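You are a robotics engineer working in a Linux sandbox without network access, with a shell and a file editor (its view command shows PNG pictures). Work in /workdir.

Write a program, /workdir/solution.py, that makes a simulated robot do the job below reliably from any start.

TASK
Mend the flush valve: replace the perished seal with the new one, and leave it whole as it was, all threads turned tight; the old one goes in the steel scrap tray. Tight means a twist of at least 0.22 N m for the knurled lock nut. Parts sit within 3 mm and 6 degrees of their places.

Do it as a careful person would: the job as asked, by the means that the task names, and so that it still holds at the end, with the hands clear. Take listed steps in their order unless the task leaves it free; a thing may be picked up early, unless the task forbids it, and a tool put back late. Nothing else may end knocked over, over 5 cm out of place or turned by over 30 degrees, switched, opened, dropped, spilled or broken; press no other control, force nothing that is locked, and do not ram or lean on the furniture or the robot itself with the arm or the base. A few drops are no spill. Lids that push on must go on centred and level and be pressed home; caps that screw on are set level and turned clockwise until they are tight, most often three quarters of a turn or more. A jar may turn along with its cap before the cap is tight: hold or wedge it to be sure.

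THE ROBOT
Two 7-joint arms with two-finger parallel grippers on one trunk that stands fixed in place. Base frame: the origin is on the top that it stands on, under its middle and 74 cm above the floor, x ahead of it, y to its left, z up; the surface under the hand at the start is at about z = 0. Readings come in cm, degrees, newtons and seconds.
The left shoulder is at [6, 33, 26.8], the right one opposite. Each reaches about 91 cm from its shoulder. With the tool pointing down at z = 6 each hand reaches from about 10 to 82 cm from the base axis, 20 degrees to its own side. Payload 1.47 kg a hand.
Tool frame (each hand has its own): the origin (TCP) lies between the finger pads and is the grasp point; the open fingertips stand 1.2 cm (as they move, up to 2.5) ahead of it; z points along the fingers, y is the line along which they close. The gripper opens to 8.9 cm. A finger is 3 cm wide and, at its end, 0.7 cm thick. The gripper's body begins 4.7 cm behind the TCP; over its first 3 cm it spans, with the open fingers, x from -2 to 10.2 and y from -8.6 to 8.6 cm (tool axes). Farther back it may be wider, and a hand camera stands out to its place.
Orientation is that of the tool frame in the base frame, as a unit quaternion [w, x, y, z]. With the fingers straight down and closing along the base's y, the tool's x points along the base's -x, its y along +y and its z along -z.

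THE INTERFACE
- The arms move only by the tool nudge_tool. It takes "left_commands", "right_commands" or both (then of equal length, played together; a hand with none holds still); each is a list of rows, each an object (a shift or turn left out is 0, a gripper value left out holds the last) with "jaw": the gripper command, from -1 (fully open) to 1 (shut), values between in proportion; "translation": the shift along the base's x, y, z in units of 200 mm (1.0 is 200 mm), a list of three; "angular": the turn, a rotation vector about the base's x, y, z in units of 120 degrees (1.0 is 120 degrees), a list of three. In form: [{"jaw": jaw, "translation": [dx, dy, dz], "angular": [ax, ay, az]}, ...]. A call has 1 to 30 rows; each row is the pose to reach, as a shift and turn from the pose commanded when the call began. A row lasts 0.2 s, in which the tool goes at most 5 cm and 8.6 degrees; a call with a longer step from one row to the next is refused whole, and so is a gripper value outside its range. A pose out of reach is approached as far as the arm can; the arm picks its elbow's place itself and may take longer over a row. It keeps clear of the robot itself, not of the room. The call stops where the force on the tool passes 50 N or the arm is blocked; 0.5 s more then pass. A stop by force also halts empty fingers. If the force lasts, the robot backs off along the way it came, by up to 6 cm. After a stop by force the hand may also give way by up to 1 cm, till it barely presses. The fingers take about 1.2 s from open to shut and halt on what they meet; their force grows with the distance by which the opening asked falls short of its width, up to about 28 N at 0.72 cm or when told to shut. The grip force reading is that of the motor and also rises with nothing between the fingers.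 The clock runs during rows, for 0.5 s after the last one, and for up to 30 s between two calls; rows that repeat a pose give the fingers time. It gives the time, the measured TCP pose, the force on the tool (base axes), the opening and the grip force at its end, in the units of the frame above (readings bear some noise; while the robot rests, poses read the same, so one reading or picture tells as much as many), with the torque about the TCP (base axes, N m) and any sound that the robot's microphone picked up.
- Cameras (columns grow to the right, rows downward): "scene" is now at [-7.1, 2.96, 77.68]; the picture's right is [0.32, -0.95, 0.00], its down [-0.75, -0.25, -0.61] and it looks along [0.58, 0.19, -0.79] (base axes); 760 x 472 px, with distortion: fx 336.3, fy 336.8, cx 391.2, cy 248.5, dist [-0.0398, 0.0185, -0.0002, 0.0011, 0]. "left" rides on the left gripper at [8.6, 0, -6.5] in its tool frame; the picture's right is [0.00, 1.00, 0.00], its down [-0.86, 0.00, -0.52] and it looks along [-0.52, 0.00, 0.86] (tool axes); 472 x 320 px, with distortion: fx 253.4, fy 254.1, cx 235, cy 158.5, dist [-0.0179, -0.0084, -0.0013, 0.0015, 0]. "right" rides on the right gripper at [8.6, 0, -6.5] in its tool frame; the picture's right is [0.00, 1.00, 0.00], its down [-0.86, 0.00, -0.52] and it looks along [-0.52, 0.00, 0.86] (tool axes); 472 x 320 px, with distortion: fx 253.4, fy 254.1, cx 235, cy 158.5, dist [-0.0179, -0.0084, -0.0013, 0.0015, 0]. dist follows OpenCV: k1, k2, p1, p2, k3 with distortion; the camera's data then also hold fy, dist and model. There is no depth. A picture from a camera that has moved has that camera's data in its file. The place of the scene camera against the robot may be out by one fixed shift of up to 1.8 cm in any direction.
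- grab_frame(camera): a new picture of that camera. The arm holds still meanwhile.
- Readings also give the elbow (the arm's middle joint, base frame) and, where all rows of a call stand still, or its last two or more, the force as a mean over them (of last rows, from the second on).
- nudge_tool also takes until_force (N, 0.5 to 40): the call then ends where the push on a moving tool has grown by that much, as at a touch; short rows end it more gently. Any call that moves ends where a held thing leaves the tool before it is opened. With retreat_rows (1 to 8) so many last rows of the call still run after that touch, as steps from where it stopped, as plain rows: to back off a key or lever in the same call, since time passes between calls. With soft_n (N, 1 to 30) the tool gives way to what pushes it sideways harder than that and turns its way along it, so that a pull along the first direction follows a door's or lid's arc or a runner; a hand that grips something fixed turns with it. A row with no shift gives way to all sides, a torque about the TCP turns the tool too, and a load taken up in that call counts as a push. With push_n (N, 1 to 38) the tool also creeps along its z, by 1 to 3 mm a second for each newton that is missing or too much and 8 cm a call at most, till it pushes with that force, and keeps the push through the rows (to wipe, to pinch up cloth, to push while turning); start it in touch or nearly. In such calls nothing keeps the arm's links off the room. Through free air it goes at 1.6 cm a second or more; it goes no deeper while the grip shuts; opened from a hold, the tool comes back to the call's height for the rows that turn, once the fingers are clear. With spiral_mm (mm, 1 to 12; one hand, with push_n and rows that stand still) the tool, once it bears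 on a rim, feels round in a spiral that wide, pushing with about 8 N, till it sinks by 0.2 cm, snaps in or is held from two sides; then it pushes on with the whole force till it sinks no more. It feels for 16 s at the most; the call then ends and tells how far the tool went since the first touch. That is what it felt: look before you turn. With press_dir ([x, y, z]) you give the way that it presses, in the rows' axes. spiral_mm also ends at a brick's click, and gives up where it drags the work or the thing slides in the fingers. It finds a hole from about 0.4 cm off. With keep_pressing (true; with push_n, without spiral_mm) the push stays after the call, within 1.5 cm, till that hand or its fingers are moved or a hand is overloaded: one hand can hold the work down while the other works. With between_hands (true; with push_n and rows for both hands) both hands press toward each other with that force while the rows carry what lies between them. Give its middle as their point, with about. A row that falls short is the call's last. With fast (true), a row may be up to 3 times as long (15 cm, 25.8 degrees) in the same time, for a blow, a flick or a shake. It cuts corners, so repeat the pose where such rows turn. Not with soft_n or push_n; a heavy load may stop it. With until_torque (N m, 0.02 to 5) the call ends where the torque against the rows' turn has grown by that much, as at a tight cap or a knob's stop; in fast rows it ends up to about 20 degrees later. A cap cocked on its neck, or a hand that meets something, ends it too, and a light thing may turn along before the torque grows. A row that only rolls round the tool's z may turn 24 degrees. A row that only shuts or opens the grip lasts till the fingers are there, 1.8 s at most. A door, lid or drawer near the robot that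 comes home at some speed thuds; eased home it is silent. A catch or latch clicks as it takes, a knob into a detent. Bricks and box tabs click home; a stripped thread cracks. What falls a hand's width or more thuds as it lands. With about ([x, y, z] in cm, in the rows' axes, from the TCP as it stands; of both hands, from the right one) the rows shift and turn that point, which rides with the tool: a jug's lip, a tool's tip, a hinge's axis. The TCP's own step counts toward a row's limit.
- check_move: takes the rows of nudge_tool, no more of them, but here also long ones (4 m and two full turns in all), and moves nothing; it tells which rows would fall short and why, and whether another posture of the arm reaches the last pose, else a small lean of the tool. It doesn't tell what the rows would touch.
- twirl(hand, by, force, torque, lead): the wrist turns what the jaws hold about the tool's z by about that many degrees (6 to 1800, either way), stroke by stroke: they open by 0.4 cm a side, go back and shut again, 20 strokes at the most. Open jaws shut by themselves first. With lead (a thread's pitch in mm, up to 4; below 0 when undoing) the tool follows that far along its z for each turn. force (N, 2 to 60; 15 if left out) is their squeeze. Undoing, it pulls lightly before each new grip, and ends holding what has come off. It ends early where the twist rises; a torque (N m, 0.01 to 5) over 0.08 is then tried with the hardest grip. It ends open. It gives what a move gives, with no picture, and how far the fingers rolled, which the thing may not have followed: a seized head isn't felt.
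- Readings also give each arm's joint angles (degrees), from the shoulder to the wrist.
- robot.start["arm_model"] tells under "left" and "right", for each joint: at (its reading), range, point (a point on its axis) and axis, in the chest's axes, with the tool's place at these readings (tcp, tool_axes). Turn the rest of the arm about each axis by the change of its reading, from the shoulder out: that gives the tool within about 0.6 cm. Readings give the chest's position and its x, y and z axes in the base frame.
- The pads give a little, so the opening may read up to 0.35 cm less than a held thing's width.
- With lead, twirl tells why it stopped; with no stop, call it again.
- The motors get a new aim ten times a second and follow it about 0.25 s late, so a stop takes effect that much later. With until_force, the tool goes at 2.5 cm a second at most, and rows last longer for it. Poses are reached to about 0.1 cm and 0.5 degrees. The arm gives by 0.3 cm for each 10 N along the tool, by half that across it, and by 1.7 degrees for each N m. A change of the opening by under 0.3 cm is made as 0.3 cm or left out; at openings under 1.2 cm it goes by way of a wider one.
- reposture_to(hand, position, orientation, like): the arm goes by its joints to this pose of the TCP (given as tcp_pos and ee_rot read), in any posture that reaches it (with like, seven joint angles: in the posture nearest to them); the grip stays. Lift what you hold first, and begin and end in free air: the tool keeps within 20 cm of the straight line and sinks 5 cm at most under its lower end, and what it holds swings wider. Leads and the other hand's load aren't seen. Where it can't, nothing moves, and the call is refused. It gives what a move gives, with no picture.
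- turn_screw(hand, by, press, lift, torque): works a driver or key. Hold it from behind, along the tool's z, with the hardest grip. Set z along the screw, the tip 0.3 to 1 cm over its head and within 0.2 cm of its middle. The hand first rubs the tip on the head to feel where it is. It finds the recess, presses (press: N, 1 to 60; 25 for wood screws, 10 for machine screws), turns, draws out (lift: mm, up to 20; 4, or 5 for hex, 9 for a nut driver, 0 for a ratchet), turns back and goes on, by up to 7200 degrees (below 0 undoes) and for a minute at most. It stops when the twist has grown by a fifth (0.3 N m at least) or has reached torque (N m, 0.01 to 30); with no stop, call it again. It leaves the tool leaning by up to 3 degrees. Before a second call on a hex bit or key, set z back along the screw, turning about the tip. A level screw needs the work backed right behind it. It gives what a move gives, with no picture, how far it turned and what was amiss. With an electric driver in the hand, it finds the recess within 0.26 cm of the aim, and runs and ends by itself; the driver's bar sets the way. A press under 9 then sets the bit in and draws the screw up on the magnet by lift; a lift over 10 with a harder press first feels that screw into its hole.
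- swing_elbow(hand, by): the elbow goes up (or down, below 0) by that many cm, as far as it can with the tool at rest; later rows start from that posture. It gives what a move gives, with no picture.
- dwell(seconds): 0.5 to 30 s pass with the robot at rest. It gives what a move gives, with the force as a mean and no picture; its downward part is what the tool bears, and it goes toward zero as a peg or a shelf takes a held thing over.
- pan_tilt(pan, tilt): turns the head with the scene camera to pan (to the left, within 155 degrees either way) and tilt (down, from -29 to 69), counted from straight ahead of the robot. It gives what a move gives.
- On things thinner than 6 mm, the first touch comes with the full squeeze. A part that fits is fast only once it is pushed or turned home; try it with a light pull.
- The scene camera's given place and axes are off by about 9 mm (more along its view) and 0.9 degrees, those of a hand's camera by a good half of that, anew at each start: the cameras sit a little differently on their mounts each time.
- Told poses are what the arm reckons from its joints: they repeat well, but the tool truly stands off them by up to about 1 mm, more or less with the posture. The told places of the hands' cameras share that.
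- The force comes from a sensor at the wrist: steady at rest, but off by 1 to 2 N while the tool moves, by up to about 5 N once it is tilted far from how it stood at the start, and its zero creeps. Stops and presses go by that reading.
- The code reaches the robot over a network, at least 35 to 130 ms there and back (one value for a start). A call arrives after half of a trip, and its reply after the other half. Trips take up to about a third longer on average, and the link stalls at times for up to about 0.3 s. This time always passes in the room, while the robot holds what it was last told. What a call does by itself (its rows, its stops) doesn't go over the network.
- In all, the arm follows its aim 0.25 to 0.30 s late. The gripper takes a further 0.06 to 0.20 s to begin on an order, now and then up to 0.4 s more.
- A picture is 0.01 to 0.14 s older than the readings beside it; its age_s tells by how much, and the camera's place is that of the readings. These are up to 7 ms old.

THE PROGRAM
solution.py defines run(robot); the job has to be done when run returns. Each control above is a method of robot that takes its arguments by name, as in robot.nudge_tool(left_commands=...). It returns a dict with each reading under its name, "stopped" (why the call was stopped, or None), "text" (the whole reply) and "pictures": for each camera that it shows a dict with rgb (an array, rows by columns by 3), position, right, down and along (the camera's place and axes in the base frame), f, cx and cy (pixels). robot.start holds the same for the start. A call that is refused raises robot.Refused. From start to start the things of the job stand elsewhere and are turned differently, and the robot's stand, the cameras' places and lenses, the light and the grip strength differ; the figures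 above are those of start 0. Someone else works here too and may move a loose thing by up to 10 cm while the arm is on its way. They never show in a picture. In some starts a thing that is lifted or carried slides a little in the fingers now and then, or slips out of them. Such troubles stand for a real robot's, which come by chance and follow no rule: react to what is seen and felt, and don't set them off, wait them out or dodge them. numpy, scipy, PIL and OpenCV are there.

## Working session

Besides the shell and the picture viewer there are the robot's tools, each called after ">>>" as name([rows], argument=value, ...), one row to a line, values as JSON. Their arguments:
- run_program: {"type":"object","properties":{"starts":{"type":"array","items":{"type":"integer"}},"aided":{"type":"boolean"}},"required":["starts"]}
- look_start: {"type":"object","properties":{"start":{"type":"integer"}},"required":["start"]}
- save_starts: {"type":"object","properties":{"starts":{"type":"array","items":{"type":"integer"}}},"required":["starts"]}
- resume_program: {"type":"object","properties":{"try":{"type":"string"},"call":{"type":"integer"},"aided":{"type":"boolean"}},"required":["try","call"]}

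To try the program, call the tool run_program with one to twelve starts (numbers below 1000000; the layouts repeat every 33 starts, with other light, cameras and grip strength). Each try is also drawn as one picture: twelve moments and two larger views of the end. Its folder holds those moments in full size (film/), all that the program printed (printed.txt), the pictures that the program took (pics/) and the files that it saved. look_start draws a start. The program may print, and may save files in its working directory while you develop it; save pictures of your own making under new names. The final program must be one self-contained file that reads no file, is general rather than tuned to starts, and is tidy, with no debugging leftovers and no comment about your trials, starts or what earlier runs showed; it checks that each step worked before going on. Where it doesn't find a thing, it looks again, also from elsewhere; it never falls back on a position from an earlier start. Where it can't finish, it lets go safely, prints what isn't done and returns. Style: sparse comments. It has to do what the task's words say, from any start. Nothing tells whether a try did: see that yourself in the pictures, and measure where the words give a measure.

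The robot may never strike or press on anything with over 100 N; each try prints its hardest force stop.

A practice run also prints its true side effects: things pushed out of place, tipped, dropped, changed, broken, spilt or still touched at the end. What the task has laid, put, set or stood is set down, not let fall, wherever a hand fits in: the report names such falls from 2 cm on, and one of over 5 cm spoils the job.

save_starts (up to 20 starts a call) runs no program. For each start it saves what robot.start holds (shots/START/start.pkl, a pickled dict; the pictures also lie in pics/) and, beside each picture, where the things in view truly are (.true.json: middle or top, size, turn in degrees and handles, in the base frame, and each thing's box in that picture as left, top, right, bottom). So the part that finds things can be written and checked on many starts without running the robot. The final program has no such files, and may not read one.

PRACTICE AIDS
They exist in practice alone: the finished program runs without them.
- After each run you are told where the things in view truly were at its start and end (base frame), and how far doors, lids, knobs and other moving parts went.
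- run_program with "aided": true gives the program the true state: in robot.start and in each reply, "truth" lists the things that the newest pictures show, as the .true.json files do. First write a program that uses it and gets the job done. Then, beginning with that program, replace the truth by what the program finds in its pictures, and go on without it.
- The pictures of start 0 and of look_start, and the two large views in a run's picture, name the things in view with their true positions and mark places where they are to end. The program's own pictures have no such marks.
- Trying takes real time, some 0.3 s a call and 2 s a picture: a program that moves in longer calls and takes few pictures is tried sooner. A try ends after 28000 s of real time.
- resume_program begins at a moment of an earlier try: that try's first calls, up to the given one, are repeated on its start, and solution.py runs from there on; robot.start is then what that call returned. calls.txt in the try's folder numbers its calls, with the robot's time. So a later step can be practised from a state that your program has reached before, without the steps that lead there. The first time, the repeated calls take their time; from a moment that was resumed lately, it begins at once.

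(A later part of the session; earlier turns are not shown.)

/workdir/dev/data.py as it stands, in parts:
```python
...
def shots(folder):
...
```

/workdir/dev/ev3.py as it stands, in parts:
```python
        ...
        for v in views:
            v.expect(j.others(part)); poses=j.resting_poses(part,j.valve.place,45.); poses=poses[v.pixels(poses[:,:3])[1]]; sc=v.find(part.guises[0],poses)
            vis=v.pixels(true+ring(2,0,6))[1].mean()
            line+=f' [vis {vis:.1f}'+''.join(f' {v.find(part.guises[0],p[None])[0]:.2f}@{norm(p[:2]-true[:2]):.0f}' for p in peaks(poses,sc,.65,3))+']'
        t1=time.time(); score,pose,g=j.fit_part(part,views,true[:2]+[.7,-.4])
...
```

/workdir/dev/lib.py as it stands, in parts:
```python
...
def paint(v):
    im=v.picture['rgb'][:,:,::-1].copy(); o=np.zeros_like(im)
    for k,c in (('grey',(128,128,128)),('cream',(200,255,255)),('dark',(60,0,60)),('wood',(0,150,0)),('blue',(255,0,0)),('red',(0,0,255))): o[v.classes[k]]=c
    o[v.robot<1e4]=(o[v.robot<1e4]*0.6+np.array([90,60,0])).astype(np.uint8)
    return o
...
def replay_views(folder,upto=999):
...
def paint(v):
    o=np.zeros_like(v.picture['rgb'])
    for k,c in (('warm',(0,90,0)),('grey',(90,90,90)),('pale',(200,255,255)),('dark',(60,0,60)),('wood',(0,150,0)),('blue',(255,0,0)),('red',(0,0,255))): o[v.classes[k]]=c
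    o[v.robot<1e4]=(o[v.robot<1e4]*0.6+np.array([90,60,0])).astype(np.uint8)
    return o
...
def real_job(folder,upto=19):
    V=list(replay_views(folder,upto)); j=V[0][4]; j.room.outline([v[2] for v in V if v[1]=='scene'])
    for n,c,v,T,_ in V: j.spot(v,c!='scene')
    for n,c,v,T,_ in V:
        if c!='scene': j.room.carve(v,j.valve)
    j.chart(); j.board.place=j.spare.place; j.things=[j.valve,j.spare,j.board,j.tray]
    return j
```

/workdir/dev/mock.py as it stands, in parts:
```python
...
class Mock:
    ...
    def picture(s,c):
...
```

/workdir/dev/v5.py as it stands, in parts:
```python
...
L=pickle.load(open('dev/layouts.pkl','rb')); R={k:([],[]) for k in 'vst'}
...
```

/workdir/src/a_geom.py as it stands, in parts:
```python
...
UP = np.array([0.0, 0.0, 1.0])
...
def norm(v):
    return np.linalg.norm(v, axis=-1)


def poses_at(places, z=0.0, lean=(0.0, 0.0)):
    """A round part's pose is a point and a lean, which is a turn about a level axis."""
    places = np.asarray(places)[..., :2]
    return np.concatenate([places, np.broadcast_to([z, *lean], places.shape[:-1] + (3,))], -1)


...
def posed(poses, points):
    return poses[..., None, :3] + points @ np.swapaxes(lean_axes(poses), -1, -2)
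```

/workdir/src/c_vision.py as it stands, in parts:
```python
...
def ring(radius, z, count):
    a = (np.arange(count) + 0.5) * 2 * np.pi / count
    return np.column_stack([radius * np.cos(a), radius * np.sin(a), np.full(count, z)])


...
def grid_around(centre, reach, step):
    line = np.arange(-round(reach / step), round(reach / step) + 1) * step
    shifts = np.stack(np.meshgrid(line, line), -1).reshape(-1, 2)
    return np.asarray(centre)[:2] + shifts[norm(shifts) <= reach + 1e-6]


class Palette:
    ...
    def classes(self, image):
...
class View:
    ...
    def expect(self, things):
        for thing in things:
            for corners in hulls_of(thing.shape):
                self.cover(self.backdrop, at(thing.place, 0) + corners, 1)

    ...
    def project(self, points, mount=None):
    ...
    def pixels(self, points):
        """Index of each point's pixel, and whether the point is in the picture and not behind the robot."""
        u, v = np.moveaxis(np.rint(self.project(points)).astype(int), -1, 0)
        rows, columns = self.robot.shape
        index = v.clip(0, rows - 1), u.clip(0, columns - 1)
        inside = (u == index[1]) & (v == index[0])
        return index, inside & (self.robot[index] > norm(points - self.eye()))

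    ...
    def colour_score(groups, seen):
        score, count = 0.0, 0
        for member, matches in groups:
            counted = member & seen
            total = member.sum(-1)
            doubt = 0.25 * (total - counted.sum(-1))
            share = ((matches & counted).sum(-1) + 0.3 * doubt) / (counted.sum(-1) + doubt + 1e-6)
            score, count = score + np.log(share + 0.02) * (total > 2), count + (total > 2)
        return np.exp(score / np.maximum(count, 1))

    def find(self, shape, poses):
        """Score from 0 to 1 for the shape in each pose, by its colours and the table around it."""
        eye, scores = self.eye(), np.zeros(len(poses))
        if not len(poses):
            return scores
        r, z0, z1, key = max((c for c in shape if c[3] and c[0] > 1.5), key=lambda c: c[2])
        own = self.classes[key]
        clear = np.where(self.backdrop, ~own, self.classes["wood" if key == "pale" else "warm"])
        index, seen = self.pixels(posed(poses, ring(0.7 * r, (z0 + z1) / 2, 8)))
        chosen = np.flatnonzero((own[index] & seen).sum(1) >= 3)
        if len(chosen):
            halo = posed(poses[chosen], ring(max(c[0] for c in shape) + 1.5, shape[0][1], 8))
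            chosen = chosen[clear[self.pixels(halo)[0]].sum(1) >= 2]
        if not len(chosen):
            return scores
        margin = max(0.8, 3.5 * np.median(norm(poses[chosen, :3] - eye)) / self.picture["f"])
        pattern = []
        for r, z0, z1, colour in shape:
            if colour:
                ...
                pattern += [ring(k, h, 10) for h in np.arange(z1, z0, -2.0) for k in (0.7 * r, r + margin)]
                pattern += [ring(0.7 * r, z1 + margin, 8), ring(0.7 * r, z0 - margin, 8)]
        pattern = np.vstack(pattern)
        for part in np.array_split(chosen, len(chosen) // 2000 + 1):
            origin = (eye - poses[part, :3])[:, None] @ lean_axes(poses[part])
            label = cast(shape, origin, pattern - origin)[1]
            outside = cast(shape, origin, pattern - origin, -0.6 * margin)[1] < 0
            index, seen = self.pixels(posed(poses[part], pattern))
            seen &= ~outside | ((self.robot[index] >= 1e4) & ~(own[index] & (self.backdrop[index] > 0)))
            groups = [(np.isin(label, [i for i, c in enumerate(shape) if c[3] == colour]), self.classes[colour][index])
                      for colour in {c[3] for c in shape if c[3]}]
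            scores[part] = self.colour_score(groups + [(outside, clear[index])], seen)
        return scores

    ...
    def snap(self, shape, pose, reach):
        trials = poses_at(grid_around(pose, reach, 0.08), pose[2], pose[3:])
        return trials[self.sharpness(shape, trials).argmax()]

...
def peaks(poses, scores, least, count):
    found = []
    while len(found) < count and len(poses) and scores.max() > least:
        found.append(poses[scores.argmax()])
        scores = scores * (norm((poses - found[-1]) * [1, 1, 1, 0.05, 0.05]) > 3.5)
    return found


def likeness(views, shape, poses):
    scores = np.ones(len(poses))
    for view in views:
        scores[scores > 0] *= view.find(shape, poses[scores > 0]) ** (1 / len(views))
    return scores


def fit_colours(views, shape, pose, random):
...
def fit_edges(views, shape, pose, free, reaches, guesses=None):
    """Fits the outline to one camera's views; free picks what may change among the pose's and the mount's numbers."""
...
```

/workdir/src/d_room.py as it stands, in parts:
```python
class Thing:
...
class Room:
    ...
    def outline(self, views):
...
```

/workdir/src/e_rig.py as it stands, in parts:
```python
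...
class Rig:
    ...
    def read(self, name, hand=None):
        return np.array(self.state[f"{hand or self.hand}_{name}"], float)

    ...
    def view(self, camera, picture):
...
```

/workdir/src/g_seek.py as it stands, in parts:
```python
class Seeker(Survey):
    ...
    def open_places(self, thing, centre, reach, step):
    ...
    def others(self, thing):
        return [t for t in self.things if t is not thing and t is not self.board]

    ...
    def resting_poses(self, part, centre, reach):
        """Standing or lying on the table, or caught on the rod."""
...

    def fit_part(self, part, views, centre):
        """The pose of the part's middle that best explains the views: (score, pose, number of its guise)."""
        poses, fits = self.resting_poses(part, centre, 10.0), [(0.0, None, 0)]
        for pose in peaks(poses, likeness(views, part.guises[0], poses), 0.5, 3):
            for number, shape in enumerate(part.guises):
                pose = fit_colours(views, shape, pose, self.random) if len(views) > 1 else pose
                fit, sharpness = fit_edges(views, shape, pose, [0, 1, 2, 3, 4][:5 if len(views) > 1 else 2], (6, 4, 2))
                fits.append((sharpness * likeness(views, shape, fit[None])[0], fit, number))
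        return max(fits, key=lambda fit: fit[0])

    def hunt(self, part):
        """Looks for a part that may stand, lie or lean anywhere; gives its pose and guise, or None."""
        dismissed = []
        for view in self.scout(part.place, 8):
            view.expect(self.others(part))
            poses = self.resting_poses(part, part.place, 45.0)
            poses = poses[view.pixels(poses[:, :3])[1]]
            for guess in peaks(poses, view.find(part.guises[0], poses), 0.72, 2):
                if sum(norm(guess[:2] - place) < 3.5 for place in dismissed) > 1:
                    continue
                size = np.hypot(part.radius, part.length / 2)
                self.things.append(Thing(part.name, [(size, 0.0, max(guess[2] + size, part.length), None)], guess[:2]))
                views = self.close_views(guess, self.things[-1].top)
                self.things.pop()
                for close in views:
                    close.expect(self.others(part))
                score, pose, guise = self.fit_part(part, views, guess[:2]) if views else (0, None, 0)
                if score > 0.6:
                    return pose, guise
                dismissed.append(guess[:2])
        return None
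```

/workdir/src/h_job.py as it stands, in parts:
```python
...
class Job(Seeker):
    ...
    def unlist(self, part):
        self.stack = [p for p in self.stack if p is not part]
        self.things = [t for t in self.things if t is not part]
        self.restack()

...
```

View /tmp/false.png

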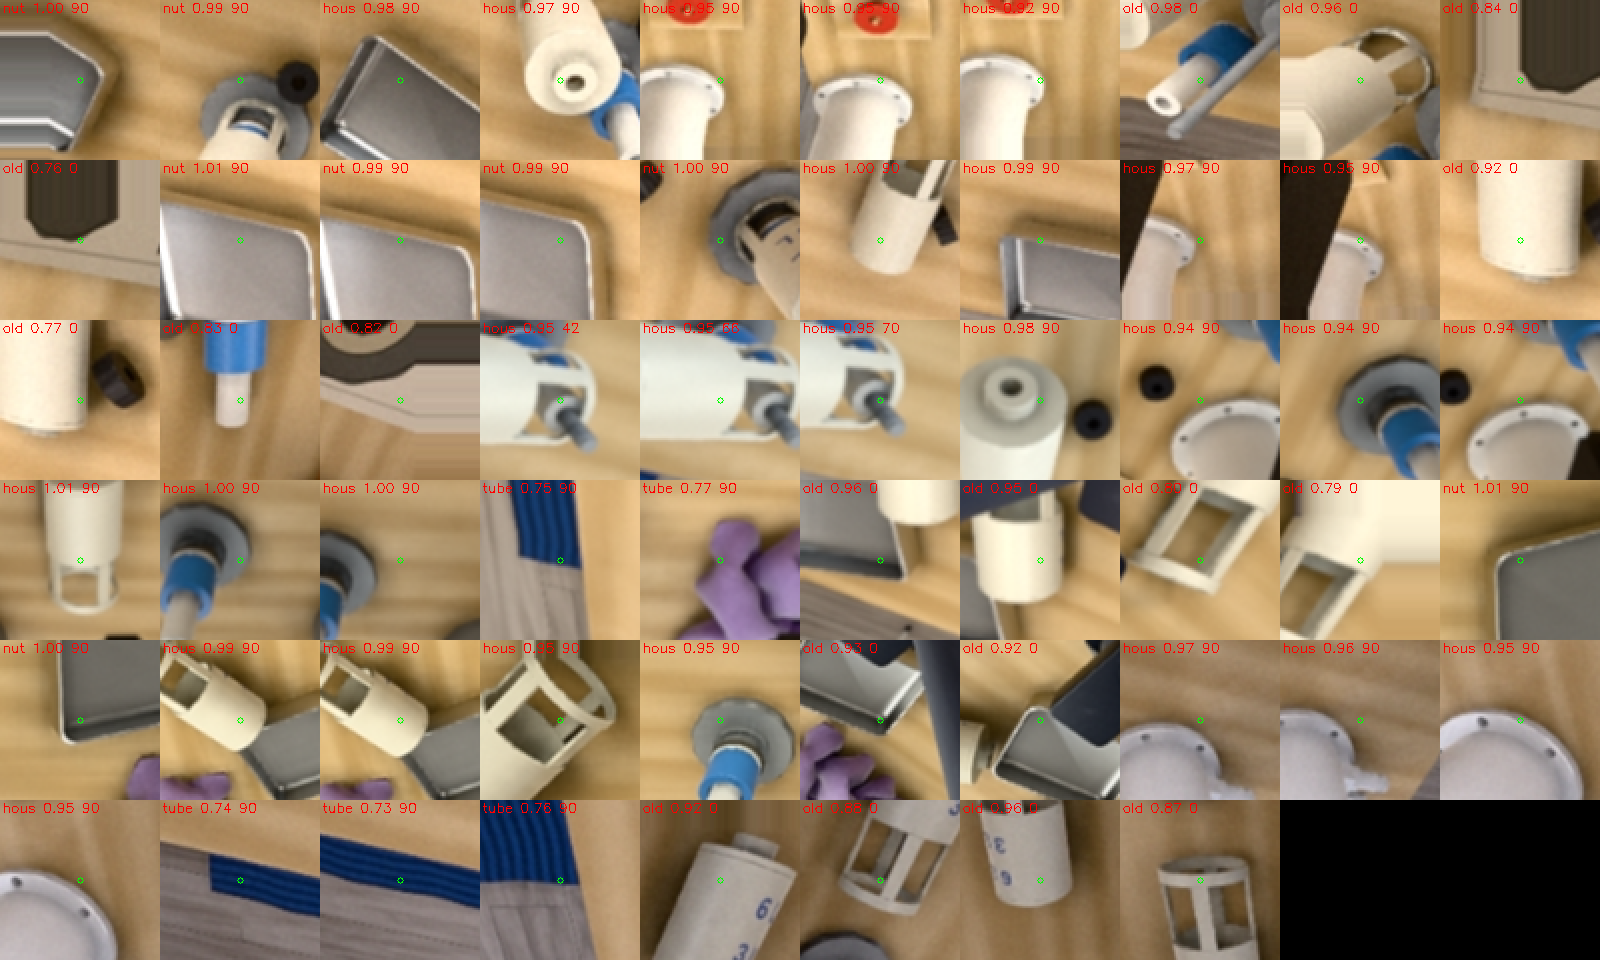

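```bash
cd /workdir && python3 - <<'EOF'
import re
p='src/c_vision.py'; s=open(p).read()
s=s.replace('''        own = self.classes[key]
        clear = np.where(self.backdrop, ~own, self.classes["wood" if key == "pale" else "warm"])
        index, seen = self.pixels(posed(poses, ring(0.7 * r, (z0 + z1) / 2, 8)))
        chosen = np.flatnonzero((own[index] & seen).sum(1) >= 3)
''','''        own, robot, backdrop = self.classes[key], self.robot < 1e4, self.backdrop > 0
        unsure = own & (robot | backdrop)
        clear = backdrop | self.classes["wood" if key == "pale" else "warm"]
        index, seen = self.pixels(posed(poses, ring(0.7 * r, (z0 + z1) / 2, 8)))
        chosen = np.flatnonzero((own[index] & ~unsure[index] & seen).sum(1) >= 3)
''')
s=s.replace('''            seen &= ~outside | ((self.robot[index] >= 1e4) & ~(own[index] & (self.backdrop[index] > 0)))
''','''            seen &= ~unsure[index] & ~(outside & robot[index])
''')
open(p,'w').write(s)
EOF
cat dev/v5.py dev/ev1.py; (OMP_NUM_THREADS=1 python3 dev/v5.py > /tmp/v5.txt 2>&1 &) ; OMP_NUM_THREADS=1 python3 dev/ev3.py
```

```text
exec(open('/workdir/dev/lib.py').read())
L=pickle.load(open('dev/layouts.pkl','rb')); R={k:([],[]) for k in 'vst'}
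for f in sorted(sum([glob.glob(a) for a in sys.argv[1:]],[])):
    st=int(f.split('start')[1])%33
    room=real_job(f).room; TT={}
    for r in pickle.load(open(f+'/replay.pkl','rb'))[1][:40]:
        if isinstance(r[2],dict):
            for t in r[2].get('truth') or []: TT.setdefault(t['name'],t)
    for n,c,v,T,j in replay_views(f,19):
        places=grid_around([30,0],75,.5); places=places[room.beyond(places)<-2]
        for k,name,th in (('v','flush valve base',j.valve),('s','new seal',j.spare),('t','scrap',None)):
            t=TT[name]; p=np.array(t.get('centre') or t['top']); vis=v.pixels(p+ring(4,0,8))[1].all()
            near=norm(places-p[:2])<4.5; far=norm(places-p[:2])>9
            if th: sc=v.find(th.shape,poses_at(places)); a,b,w=sc[near].max(),sc[far].max(),places[far][sc[far].argmax()]
            else: a=v.find_tray(places[near][::2],room)[0]; b,w,_=v.find_tray(places[far][::4],room)
            if vis: R[k][0].append((round(float(a),2),f[5:],n,c))
            R[k][1].append((round(float(b),2),f[5:],n,c,None if w is None else w.round().tolist()))
for k in R:
    print(k,'true',np.percentile([r[0] for r in R[k][0]],[5,10,25,50]),sorted(R[k][0])[:5]); print('  false',sorted(R[k][1],key=lambda r:-r[0])[:6])
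exec(open('/workdir/dev/cal.py').read())
from multiprocessing import Pool
def one(f):
    C,E=dataset(f); views=[c['view'] for c in C][-4:]
    place,q=calibrate(views,C[-1]['shape'],np.mean([c['loc'] for c in C[-3:]],0)); out=[]
    for e in E:
        v=e['view']; P=poses_at(grid_around(e['true']+[.13,.21],13,.4)); sc=v.find(e['shape'],P); far=norm(P[:,:2]-e['true'])>2.5
        p0=P[sc.argmax()]; p1=v.snap(e['shape'],p0,1.0); p2,q2=fit_edges([v],e['shape'],p1,[0,1],(3,2)); p3,_=fit_edges([v],e['shape'],p1,[0,1],(5,3))
        H=np.array([heading(e['az'])[:2],heading(e['az']+90)[:2]])
        k=e['k']+('.rg' if 'regrip' in e['name'] else '.fit' if 'refit.stand' in e['name'] else '')
        out.append((f[5:],e['n'],k,sc[~far].max(),sc[far].max(),q2,[H@(p[:2]-e['true']) for p in (p0,p1,p2,p3)]))
    return f,q,place-C[-1]['true'],views[0].mount,out
R=Pool(2).map(one,RUNS)
for r in R: print(r[0][5:],round(r[1],2),r[2],r[3])
O=[o for r in R for o in r[4]]; pickle.dump(O,open('/tmp/ev1.pkl','wb'))
for k in sorted({o[2] for o in O}):
    X=[o for o in O if o[2]==k]; e=np.array([o[6] for o in X])
    print(k.ljust(9),len(X),'score min %.2f false max %.2f sharp min %.2f'%(min(o[3] for o in X),max(o[4] for o in X),min(o[5] for o in X)),'rms',np.sqrt((e**2).sum(-1).mean(0)),'max',norm(e).max(0),'bias',e[:,2].mean(0))
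start0 nut tilt 156  [vis 1.0 0.98@1 0.97@0 0.94@1] [vis 1.0 1.00@0 0.98@0 0.98@0] 0.4s 0.5s FIT 0.7 (array([-0.02,  0.12, -0.1 ]), 97, 0)
start0 hous tilt 0  [vis 1.0 0.94@6 0.91@1 0.91@1] [vis 1.0 0.84@9 0.84@11 0.81@12] 0.9s 1.1s FIT 0.41 (array([-2.87,  1.75, -4.74]), 63, 0)
start0 tube tilt 0  [vis 1.0 0.90@1] [vis 1.0 0.94@1 0.84@1 0.71@1] 0.2s 3.1s FIT 0.96 (array([0.03, 0.08, 0.5 ]), 1, 0)
start0 old tilt 0  [vis 1.0 1.02@0 0.92@32 0.80@35] [vis 0.7 0.95@0 0.84@18 0.76@22] 0.1s 0.2s FIT 0.95 (array([ 0.03, -0.03,  0.26]), 16, 0)
start0 new tilt 180  [vis 1.0 1.02@0] [vis 1.0 1.02@0] 0.0s 0.2s FIT 1.02 (array([ 0.4 , -0.03,  0.42]), 3, 0)
start10 nut tilt 90  [vis 1.0 0.98@0 0.96@1 0.94@0] [vis 1.0 1.02@0 1.00@1 0.95@0] 0.5s 0.5s FIT 0.98 (array([-0.11,  0.1 ,  0.08]), 89, 0)
start10 hous tilt 90  [vis 1.0 1.00@1 0.98@5 0.96@1] [vis 1.0 0.93@23 0.92@2 0.91@26] 1.4s 1.2s FIT 0.45 (array([-0.12,  4.52, -0.04]), 76, 0)
start10 tube tilt 93  [vis 1.0 0.85@1 0.67@4] [vis 1.0 0.88@1 0.73@1 0.66@3] 0.2s 3.5s FIT 0.97 (array([-0.16,  0.08,  0.32]), 93, 0)
start10 old tilt 180  [vis 0.8 0.99@0 0.66@34 0.66@33] [vis 1.0 1.02@0 0.82@30 0.80@18] 0.1s 0.2s FIT 0.98 (array([-0.09,  0.16,  0.13]), 2, 0)
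start10 new tilt 19  [vis 1.0 1.02@1] [vis 1.0 1.02@1 0.66@31] 0.0s 0.1s FIT 1.02 (array([-0.09,  0.02,  0.16]), 34, 0)
start2 nut tilt 180  [vis 1.0 1.02@1 1.01@1 1.01@1] [vis 1.0 1.02@0 1.02@1 1.01@0] 0.5s 0.5s FIT 0.92 (array([-0.17,  0.2 , -0.14]), 35, 0)
start2 hous tilt 64  [vis 1.0 0.93@26 0.92@3 0.92@2] [vis 1.0 0.89@26 0.89@31 0.87@34] 1.4s 1.0s FIT 0.26 (array([-13.53,  11.6 ,  -4.47]), 92, 0)
start3 nut tilt 180  [vis 1.0 1.02@0 1.02@0 1.02@0] [vis 1.0 1.02@0 1.02@0 1.02@0] 0.3s 0.4s FIT 1.02 (array([-0.22,  0.05, -0.14]), 18, 0)
start3 hous tilt 90  [vis 0.0 0.90@20 0.89@56 0.89@63] [vis 1.0 1.01@3 0.99@19 0.99@21] 1.5s 0.1s FIT 0.0 None
start3 tube tilt 93  [vis 1.0 0.81@0 0.75@33 0.67@33] [vis 1.0 0.98@0 0.77@19 0.68@4] 0.3s 3.2s FIT 0.92 (array([-0.13, -0.07,  0.17]), 94, 0)
start3 old tilt 180  [vis 1.0 1.02@0 0.79@19 0.74@19] [vis 1.0 0.99@0 0.68@10 0.67@14] 0.1s 0.5s FIT 1.0 (array([-0.13, -0.1 ,  0.09]), 3, 0)
start3 new tilt 166  [vis 0.0] [vis 0.0] 0.0s 0.0s FIT 0.0 None
start7 nut tilt 180  [vis 1.0 1.02@0 1.00@0 0.98@0] [vis 1.0 1.02@1 1.02@1 1.00@1] 0.4s 0.4s FIT 0.98 (array([ 0.15, -0.07,  0.14]), 144, 0)
start7 hous tilt 90  [vis 1.0 0.97@4 0.96@2 0.88@4] [vis 1.0 0.95@4 0.91@4 0.89@1] 0.7s 0.9s FIT 0.63 (array([-2.14,  3.3 ,  0.16]), 83, 0)
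start7 tube tilt 92  [vis 1.0 0.71@0 0.71@2 0.66@2] [vis 1.0 0.68@8 0.65@2] 0.2s 2.8s FIT 0.72 (array([0.07, 0.31, 0.21]), 96, 2)
start7 old tilt 0  [vis 1.0 1.01@0 0.73@38 0.70@34] 0.0s 0.0s FIT 0.98 (array([-0.11,  0.21, -0.05]), 0, 0)
start8 nut tilt 180  [vis 1.0 1.02@0 1.02@0 1.02@0] [vis 1.0 1.02@1 1.02@0 1.02@1] 0.4s 0.4s FIT 1.02 (array([-0.03,  0.1 ,  0.14]), 16, 0)
start8 hous tilt 90  [vis 1.0 0.96@1 0.93@3 0.92@1] [vis 1.0 0.97@0 0.92@35 0.89@36] 0.6s 0.9s FIT 0.97 (array([0.04, 0.11, 0.22]), 91, 0)
start8 tube tilt 0  [vis 1.0 0.74@31 0.73@1 0.73@27] [vis 1.0 0.88@1 0.76@24] 0.3s 1.6s FIT 0.96 (array([0.04, 0.02, 0.17]), 2, 0)
start8 old tilt 180  [vis 1.0 1.02@0 0.87@29 0.80@42] [vis 1.0 1.02@0 0.74@7 0.72@10] 0.1s 0.3s FIT 1.01 (array([0.04, 0.01, 0.23]), 2, 0)
```

```bash
cd /workdir && cat dev/cal.py | head -40; cat > dev/ev5.py <<'EOF'
exec(open('/workdir/dev/data.py').read())
def draw(im,v,shape,pose,col,k=1):
    if pose is None: return
    for u in v.project(posed(pose,v.outline(shape,pose)[0])): cv2.circle(im,(int(u[0]*k),int(u[1]*k)),1,col,-1)
tiles=[]
for f in sorted(glob.glob('runs/026_*')):
    S=[s for s in shots(f) if s['name']=='look']; j=real_job(f); j.mounts=S[0]['job'].mounts
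    order=[('nut',j.nut),('hous',j.housing)]; groups=[[]]
    for s in S:
        if s['cam']=='scene': groups.append([])
        else: groups[-1].append(s)
    for (k,part),G in zip(order,groups):
        if not G: continue
        j.unlist(part); T=G[-1]['T']; true=T[k][0]; j.valve.place=T['base'][0][:2]; views=[g['view'] for g in G]
        for v in views: v.expect(j.others(part))
        if k=='hous':
            score,pose,g=j.fit_part(part,views,true[:2]+[.7,-.4]); print(f,score,pose,true)
            for v in views:
                im=v.picture['rgb'][:,:,::-1].copy(); m=(v.robot<1e4)|(v.backdrop>0); im[m]=im[m]*0.7+np.array([70,30,0]); draw(im,v,part.guises[0],pose,(0,0,255)); tiles.append(im)
        j.things.append(Thing(k,[(1.7,0,2,None)],true[:2]))
tiles+=[tiles[0]*0]*(-len(tiles)%4)
cv2.imwrite('/tmp/false.png',np.vstack([np.hstack(tiles[i:i+4]) for i in range(0,len(tiles),4)])[:1280])
EOF
OMP_NUM_THREADS=1 python3 dev/ev5.py
```

```text
exec(open('/workdir/dev/data.py').read())
KEY={'valve':'base','lock nut':'nut','housing':'hous','overflow tube':'tube','new seal':'new'}
RUNS=sorted(glob.glob('runs/025_*'))+['runs/024_start%d'%k for k in (0,2,7,13,15,5)]+['runs/023_start17']
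def shape_of(k,T,held):
    if k=='new': return standing(NEW_SEAL,2.0)
    if k!='base': return standing({'nut':NUT,'hous':HOUSING,'tube':TUBE}[k])
    b=T['base'][0]; on=lambda n,z:n in T and norm(T[n][0][:2]-b[:2])<.6 and abs(T[n][0][2]-z)<1.1
    if on('hous',7.8): return BASE+HOUSING+(NUT if on('nut',15.2) else [])
    return BASE+(OLD_SEAL if on('old',3.45) else [])+(NEW_SEAL if on('new',3.45) else [])+(TUBE if on('tube',8.2) else [])
def dataset(f):
    C,E=[],[]
    for s in shots(f):
        if not s['loc'] or not s['loc'][1]: continue
        k=KEY[s['loc'][0]]
        if k not in s['T']: continue
        item=dict(view=s['view'],k=k,shape=shape_of(k,s['T'],None),true=s['T'][k][0][:2],az=azimuth_of(s['job'].axes()),name=s['name'],n=s['n'],loc=np.array(s['loc'][2]))
        if s['name'].startswith('measure'): C.append(item)
        elif 'regrip' not in s['name'] or len(E)<4: E.append(item)
    return C,E
def over(v,shape,base,k=3,box=(300,300)):
    im=cv2.resize(v.picture['rgb'][:,:,::-1],None,fx=k,fy=k,interpolation=cv2.INTER_CUBIC)
    base=np.r_[base,0,0][:5]; pts,_=v.outline(shape,base); uv=(v.project(posed(base,pts))+.5)*k-.5
    for u in uv: cv2.circle(im,(int(round(u[0])),int(round(u[1]))),1,(0,0,255),-1)
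    c=uv.mean(0); return cv2.getRectSubPix(im,box,(float(c[0]),float(c[1])))
runs/026_start0 0.32644132893571837 [51.89 20.25 -0.44  3.2  35.65] [54.5 20.   6.6]
runs/026_start10 0.7461638830876531 [ 54.5   14.99   3.17 -88.34   4.95] [54.6 14.9  2.9]
runs/026_start2 0.20353872437139145 [45.89 35.03 13.64 -0.44 75.98] [55.1 25.9 13.2]
runs/026_start3 0.0 None [15.7 -8.9  2.9]
runs/026_start7 0.6313489090795771 [23.46 -2.2   3.06 72.38 40.93] [25.6 -5.5  2.9]
runs/026_start8 0.9704467796869201 [ 24.34   5.21   3.12  -2.1  -90.7 ] [24.3  5.1  2.9]
```

View /tmp/false.png

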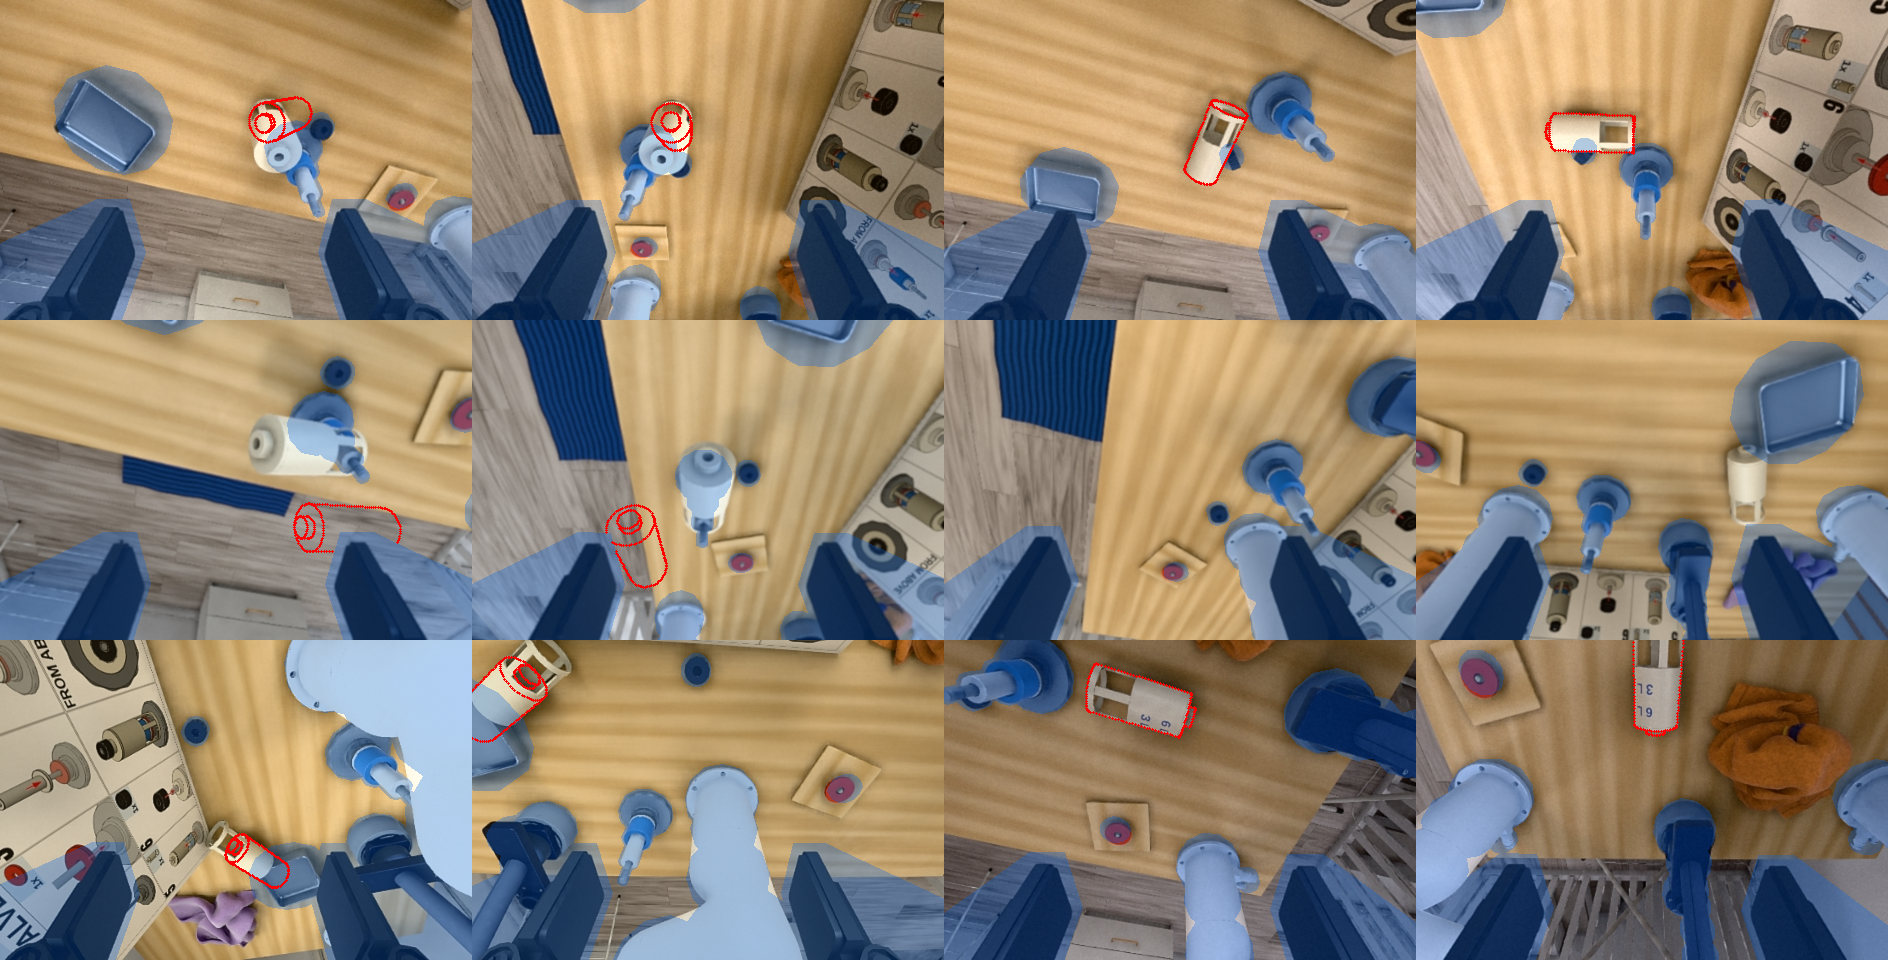

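```bash
cd /workdir && python3 - <<'EOF'
p='src/c_vision.py'; s=open(p).read()
s=s.replace('''(own[index] & ~unsure[index] & seen).sum(1) >= 3''','''(own[index] & seen).sum(1) >= 3''')
open(p,'w').write(s)
p='src/g_seek.py'; s=open(p).read()
a=s.index('    def fit_part'); 
s=s[:a]+'''    def fit_part(self, part, views, centre):
        """The pose of the part's middle that best explains the views: (score, pose, number of its guise)."""
        poses, fits = self.resting_poses(part, centre, 10.0), [(0.0, None, 0)]
        for rest in peaks(poses, likeness(views, part.guises[0], poses), 0.4, 8):
            for number, shape in enumerate(part.guises):
                trials = [(rest, [0, 1], 0.06)] if not rest[3:].any() else [(rest, [0, 1, 3, 4], 0.0)]
                if len(views) > 1:
                    trials.append((fit_colours(views, shape, rest, self.random), [0, 1, 2, 3, 4], 0.0))
                for pose, free, bonus in trials:
                    pose, sharpness = fit_edges(views, shape, pose, free, (8, 5, 3, 2))
                    fits.append((sharpness * likeness(views, shape, pose[None])[0] + bonus, pose, number))
        return max(fits, key=lambda fit: fit[0])

    def sightings(self, part, view):
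        """Poses in which the part may show in the picture, the likeliest first."""
        shape, found = part.guises[0], []
        poses = self.resting_poses(part, part.place, 45.0)
        poses = poses[view.pixels(poses[:, :3])[1]]
        for pose in peaks(poses, view.find(shape, poses), 0.6, 12):
            pose, sharpness = fit_edges([view], shape, pose, [0, 1, 3, 4][:2 if part.length < 2 else 4], (6, 4, 2))
            found.append((sharpness * view.find(shape, pose[None])[0] - 0.003 * norm(pose[:2] - part.place), pose))
        return sorted(found, key=lambda sighting: -sighting[0])

'''+s[s.index('    def hunt'):]
open(p,'w').write(s)
p='dev/ev3.py'; s=open(p).read()
s=s.replace("poses=j.resting_poses(part,j.valve.place,45.); poses=poses[v.pixels(poses[:,:3])[1]]; sc=v.find(part.guises[0],poses)","part.place=j.valve.place")
s=s.replace("''.join(f' {v.find(part.guises[0],p[None])[0]:.2f}@{norm(p[:2]-true[:2]):.0f}' for p in peaks(poses,sc,.65,3))","''.join(f' {a:.2f}@{norm(p[:2]-true[:2]):.0f}' for a,p in (lambda L:L[:1]+[x for x in L[1:] if norm(x[1][:2]-L[0][1][:2])>4][:2])(j.sightings(part,v)))")
open(p,'w').write(s)
EOF
(OMP_NUM_THREADS=1 python3 dev/v5.py 'runs/025_*' 'runs/024_*' > /tmp/v5.txt 2>&1 &) ; OMP_NUM_THREADS=1 python3 dev/ev3.py
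```

```text
start0 nut tilt 156  [vis 1.0 0.88@0 0.29@38 -0.06@24] [vis 1.0 0.93@0 0.38@26 0.30@25] 0.9s 1.9s FIT 0.97 (array([-0.04,  0.11, -0.6 ]), 0, 0)
start0 hous tilt 0  [vis 1.0 0.41@4 0.38@5 0.30@4] [vis 1.0 0.49@4 0.27@20 0.27@4] 2.5s 3.9s FIT 0.43 (array([-3.73,  0.82, -3.7 ]), 107, 0)
start0 tube tilt 0  [vis 1.0 0.85@0] [vis 1.0 0.95@0] 0.5s 12.0s FIT 1.01 (array([-0.08,  0.09,  0.  ]), 0, 0)
start0 old tilt 0  [vis 1.0 0.94@0 0.59@31 0.45@33] [vis 0.7 0.87@0 0.35@18 0.21@21] 0.2s 0.2s FIT 1.01 (array([ 0.02,  0.05, -0.05]), 0, 0)
start0 new tilt 180  [vis 1.0 0.97@0] [vis 1.0 0.97@0] 0.1s 0.2s FIT 1.06 (array([ 0.11,  0.13, -0.05]), 0, 0)
start10 nut tilt 90  [vis 1.0 0.72@0 0.37@34 0.36@33] [vis 1.0 0.91@0 0.37@28 0.31@40] 1.2s 1.4s FIT 0.98 (array([-0.1 ,  0.09,  0.18]), 89, 0)
start10 hous tilt 90  [vis 1.0 0.67@1 0.47@5 0.43@7] [vis 1.0 0.66@0 0.43@5 0.37@26] 2.9s 3.0s FIT 0.66 (array([-0.17,  0.02,  0.  ]), 80, 0)
start10 tube tilt 93  [vis 1.0 0.85@0 0.55@5] [vis 1.0 0.92@0 0.64@4] 0.4s 12.5s FIT 0.97 (array([-0.19,  0.09,  0.28]), 93, 0)
start10 old tilt 180  [vis 0.8 0.92@0 0.15@22 0.13@46] [vis 1.0 0.97@0 0.42@10 0.36@18] 0.5s 0.3s FIT 1.04 (array([-0.11,  0.14, -0.05]), 0, 0)
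start10 new tilt 19  [vis 1.0 0.93@1] [vis 1.0 0.93@0 0.37@31 0.31@30] 0.2s 0.3s FIT 1.04 (array([-0.15,  0.29, -0.75]), 0, 0)
start2 nut tilt 180  [vis 1.0 0.96@0 0.28@27 0.24@29] [vis 1.0 0.96@0 0.27@32 0.21@24] 1.2s 1.8s FIT 1.04 (array([-0.07,  0.02, -0.  ]), 0, 0)
start2 hous tilt 64  [vis 1.0 0.51@1 0.42@6 0.39@34] [vis 1.0 0.32@29 0.32@25 0.29@13] 2.7s 4.1s FIT 0.68 (array([ 0.16, -0.01,  0.17]), 64, 0)
start3 nut tilt 180  [vis 1.0 0.97@0 0.20@28 0.16@30] [vis 1.0 0.98@0 0.39@41 0.27@25] 0.9s 1.8s FIT 1.07 (array([-0.08, -0.05, -0.  ]), 0, 0)
start3 hous tilt 90  [vis 0.0 0.39@21 0.34@35 0.29@28] [vis 1.0 0.50@0 0.38@5 0.29@21] 3.9s 0.4s FIT 0.0 None
start3 tube tilt 93  [vis 1.0 0.87@0 0.46@4 0.26@33] [vis 1.0 0.56@1 0.51@4 0.30@18] 1.2s 11.4s FIT 0.91 (array([-0.14, -0.06,  0.16]), 94, 0)
start3 old tilt 180  [vis 1.0 0.98@0 0.39@27 0.36@16] [vis 1.0 0.95@0 0.34@14 0.32@11] 0.6s 0.7s FIT 1.06 (array([-0.12, -0.09, -0.05]), 0, 0)
start3 new tilt 166  [vis 0.0] [vis 0.0] 0.0s 0.0s FIT 0.0 None
start7 nut tilt 180  [vis 1.0 0.91@0 0.28@7 0.24@8] [vis 1.0 0.87@0 0.28@48 0.25@48] 1.2s 1.8s FIT 1.03 (array([ 0.11, -0.06, -0.  ]), 0, 0)
start7 hous tilt 90  [vis 1.0 0.55@5 0.53@1 0.41@2] [vis 1.0 0.63@0 0.47@4 0.33@5] 2.8s 3.4s FIT 0.77 (array([0.04, 0.06, 0.  ]), 89, 0)
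start7 tube tilt 92  [vis 1.0 0.52@2] [vis 1.0 0.44@1 0.34@8] 0.4s 11.9s FIT 0.71 (array([-0.02,  0.15,  0.27]), 89, 2)
start7 old tilt 0  [vis 1.0 0.96@0 0.30@35 0.24@36] 0.5s 0.2s FIT 1.04 (array([-0.11,  0.21, -0.05]), 0, 0)
start8 nut tilt 180  [vis 1.0 0.98@0 0.09@36 0.07@36] [vis 1.0 0.98@0 0.34@24 0.33@18] 1.2s 1.7s FIT 1.07 (array([ 0.02,  0.1 , -0.  ]), 0, 0)
start8 hous tilt 90  [vis 1.0 0.81@0 0.39@4 0.34@6] [vis 1.0 0.93@0 0.43@37 0.38@4] 1.9s 3.6s FIT 0.97 (array([0.04, 0.11, 0.21]), 91, 0)
start8 tube tilt 0  [vis 1.0 0.91@0 0.24@24 0.23@25] [vis 1.0 0.89@0 0.21@23 0.12@25] 0.9s 8.7s FIT 1.03 (array([0.01, 0.01, 0.  ]), 0, 0)
start8 old tilt 180  [vis 1.0 0.98@0 0.45@9 0.44@8] [vis 1.0 0.97@0 0.35@8 0.33@11] 0.6s 0.8s FIT 1.07 (array([ 0.04,  0.05, -0.05]), 0, 0)
```

```bash
cd /workdir && cat /tmp/v5.txt; cat > /tmp/t.py <<'EOF'
exec(open('/workdir/dev/ev5.py').read().split('tiles=[]')[0])
f='runs/026_start0'
S=[s for s in shots(f) if s['name']=='look']; j=real_job(f); j.mounts=S[0]['job'].mounts; groups=[[]]
for s in S:
    if s['cam']=='scene': groups.append([])
    else: groups[-1].append(s)
G=groups[1]; T=G[-1]['T']; print(T); j.unlist(j.nut); j.unlist(j.housing); j.valve.place=T['base'][0][:2]; views=[g['view'] for g in G]
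j.things.append(Thing('n',[(1.7,0,2,None)],T['nut'][0][:2]))
pose=np.r_[T['hous'][0],0,0]; tiles=[]
print(norm(j.open_places(j.housing,pose[:2],3,1.)-pose[:2]).min())
for v in views:
    v.expect(j.others(j.housing)); print(v.find(j.housing.guises[0],pose[None]),v.sharpness(j.housing.guises[0],pose[None]))
    im=cv2.resize(v.picture['rgb'][:,:,::-1],None,fx=3,fy=3); draw(im,v,j.housing.guises[0],pose,(0,0,255),3); u=v.project(pose[:3])*3
    tiles.append(cv2.getRectSubPix(im,(400,400),(float(u[0]),float(u[1]))))
cv2.imwrite('/tmp/false.png',np.hstack(tiles))
EOF
python3 /tmp/t.py
```

```text
v true [0.94 0.97 0.99 1.  ] [(0.0, '024_start0', 9, 'left'), (0.9, '025_start10', 10, 'right'), (0.93, '024_start0', 0, 'right'), (0.93, '025_start9', 11, 'right'), (0.94, '024_start13', 19, 'right')]
  false [(0.9, '025_start4', 10, 'left', [9.0, 9.0]), (0.88, '024_start7', 16, 'left', [16.0, 4.0]), (0.87, '024_start0', 0, 'scene', [92.0, -28.0]), (0.87, '024_start0', 5, 'scene', [93.0, -28.0]), (0.87, '024_start15', 9, 'left', [12.0, 8.0]), (0.87, '024_start7', 12, 'left', [17.0, 4.0])]
s true [1.   1.01 1.02 1.02] [(0.86, '025_start9', 3, 'scene'), (0.97, '025_start1', 12, 'left'), (1.0, '025_start1', 17, 'right'), (1.0, '025_start10', 6, 'scene'), (1.01, '024_start0', 3, 'scene')]
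  false [(0.8, '024_start7', 6, 'scene', [45.0, -64.0]), (0.79, '025_start4', 14, 'right', [50.0, -48.0]), (0.78, '024_start2', 13, 'left', [24.0, -6.0]), (0.78, '025_start12', 6, 'scene', [20.0, -16.0]), (0.72, '025_start11', 10, 'left', [13.0, -5.0]), (0.71, '025_start11', 14, 'left', [18.0, -21.0])]
t true [0.91 0.93 0.98 1.02] [(0.78, '024_start2', 19, 'left'), (0.89, '024_start5', 6, 'scene'), (0.89, '025_start5', 6, 'scene'), (0.91, '024_start0', 5, 'scene'), (0.92, '024_start2', 5, 'scene')]
  false [(0.84, '025_start3', 10, 'right', [4.0, -30.0]), (0.82, '025_start4', 0, 'right', [72.0, -56.0]), (0.81, '024_start13', 0, 'right', [64.0, -65.0]), (0.81, '024_start7', 14, 'right', [4.0, -35.0]), (0.81, '025_start9', 0, 'right', [38.0, 15.0]), (0.79, '025_start1', 17, 'right', [6.0, 31.0])]
{'base': (array([48.2, 24.7,  8.1]), 179.0, 0), 'new': (array([25.1, 28.5,  2.3]), 179.0, 0), 'tube': (array([48.2, 24.7,  8.2]), 179.0, 0), 'hous': (array([54.5, 20. ,  6.6]), 178.0, 0), 'nut': (array([45.7, 19.4,  1.4]), -33.0, 156), 'old': (array([48.2, 24.7,  3.5]), 179.0, 0), 'tray': (array([78.9, 28.2,  0.4]), 154.0, 0), 'board': (array([25.1, 28.5,  1.4]), 179.0, 0)}
0.0
[0.85] [0.69]
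[0.44] [0.77]
```

View /tmp/false.png

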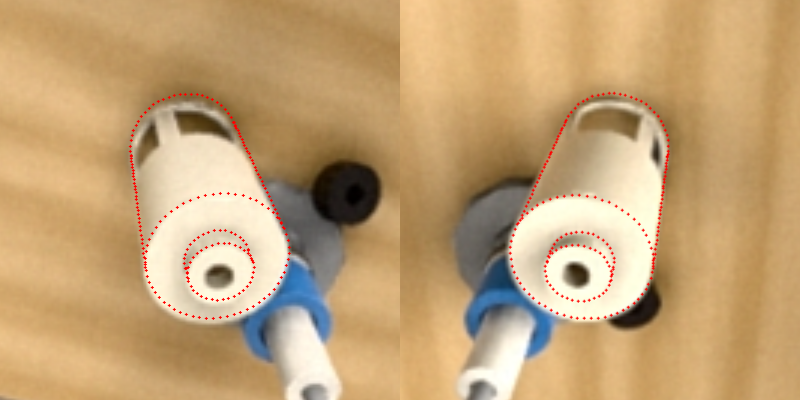

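```bash
cd /workdir && python3 - <<'EOF'
p='src/c_vision.py'; s=open(p).read()
s=s.replace('''            seen &= ~unsure[index] & ~(outside & robot[index])
            groups = [(np.isin(label, [i for i, c in enumerate(shape) if c[3] == colour]), self.classes[colour][index])
                      for colour in {c[3] for c in shape if c[3]}]
''','''            seen &= ~(outside & (unsure | robot)[index])
            groups = [(np.isin(label, [i for i, c in enumerate(shape) if c[3] == colour]),
                       self.classes[colour][index] * (1 - 0.3 * unsure[index]))
                      for colour in {c[3] for c in shape if c[3]}]
''')
s=s.replace("((matches & counted).sum(-1)","((matches * counted).sum(-1)")
open(p,'w').write(s)
EOF
(OMP_NUM_THREADS=1 python3 dev/ev3.py > /tmp/ev3.txt 2>&1 &); cat > /tmp/t.py <<'EOF'
exec(open('/workdir/dev/ev5.py').read().split('tiles=[]')[0])
tiles=[]
for f,N,C,p in (('025_start4',10,'left',[9,9]),('024_start7',16,'left',[16,4]),('024_start0',0,'scene',[92,-28]),('024_start0',9,'left',None),('024_start15',9,'left',[12,8])):
    for n,c,v,T,j in replay_views('runs/'+f,19):
        if (n,c)==(N,C):
            if p is None: p=T['flush valve base']['centre'][:2]
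            P=poses_at(grid_around(p,1.5,.5)); sc=v.find(j.valve.shape,P); pose=P[sc.argmax()]
            fit,sh=fit_edges([v],j.valve.shape,v.snap(j.valve.shape,pose,1.5),[0,1],(3,2)); print(f,sc.max(),sh)
            im=cv2.resize(v.picture['rgb'][:,:,::-1],None,fx=2,fy=2); draw(im,v,j.valve.shape,pose,(0,0,255),2); u=v.project(pose[:3]+6*UP)*2
            pa=cv2.resize(paint(v),None,fx=2,fy=2)
            tiles.append(np.vstack([cv2.getRectSubPix(i,(300,300),(float(u[0]),float(u[1]))) for i in (im,pa)]))
cv2.imwrite('/tmp/false.png',np.hstack(tiles))
EOF
python3 /tmp/t.py
```

```text
025_start4 0.9007493941635569 0.46216702461242676
024_start7 0.8751875609264521 0.42989230155944824
024_start0 0.8842142489086673 0.5577749013900757
024_start0 0.0 0.8734688758850098
024_start15 0.8721257193950143 0.3660579323768616
```

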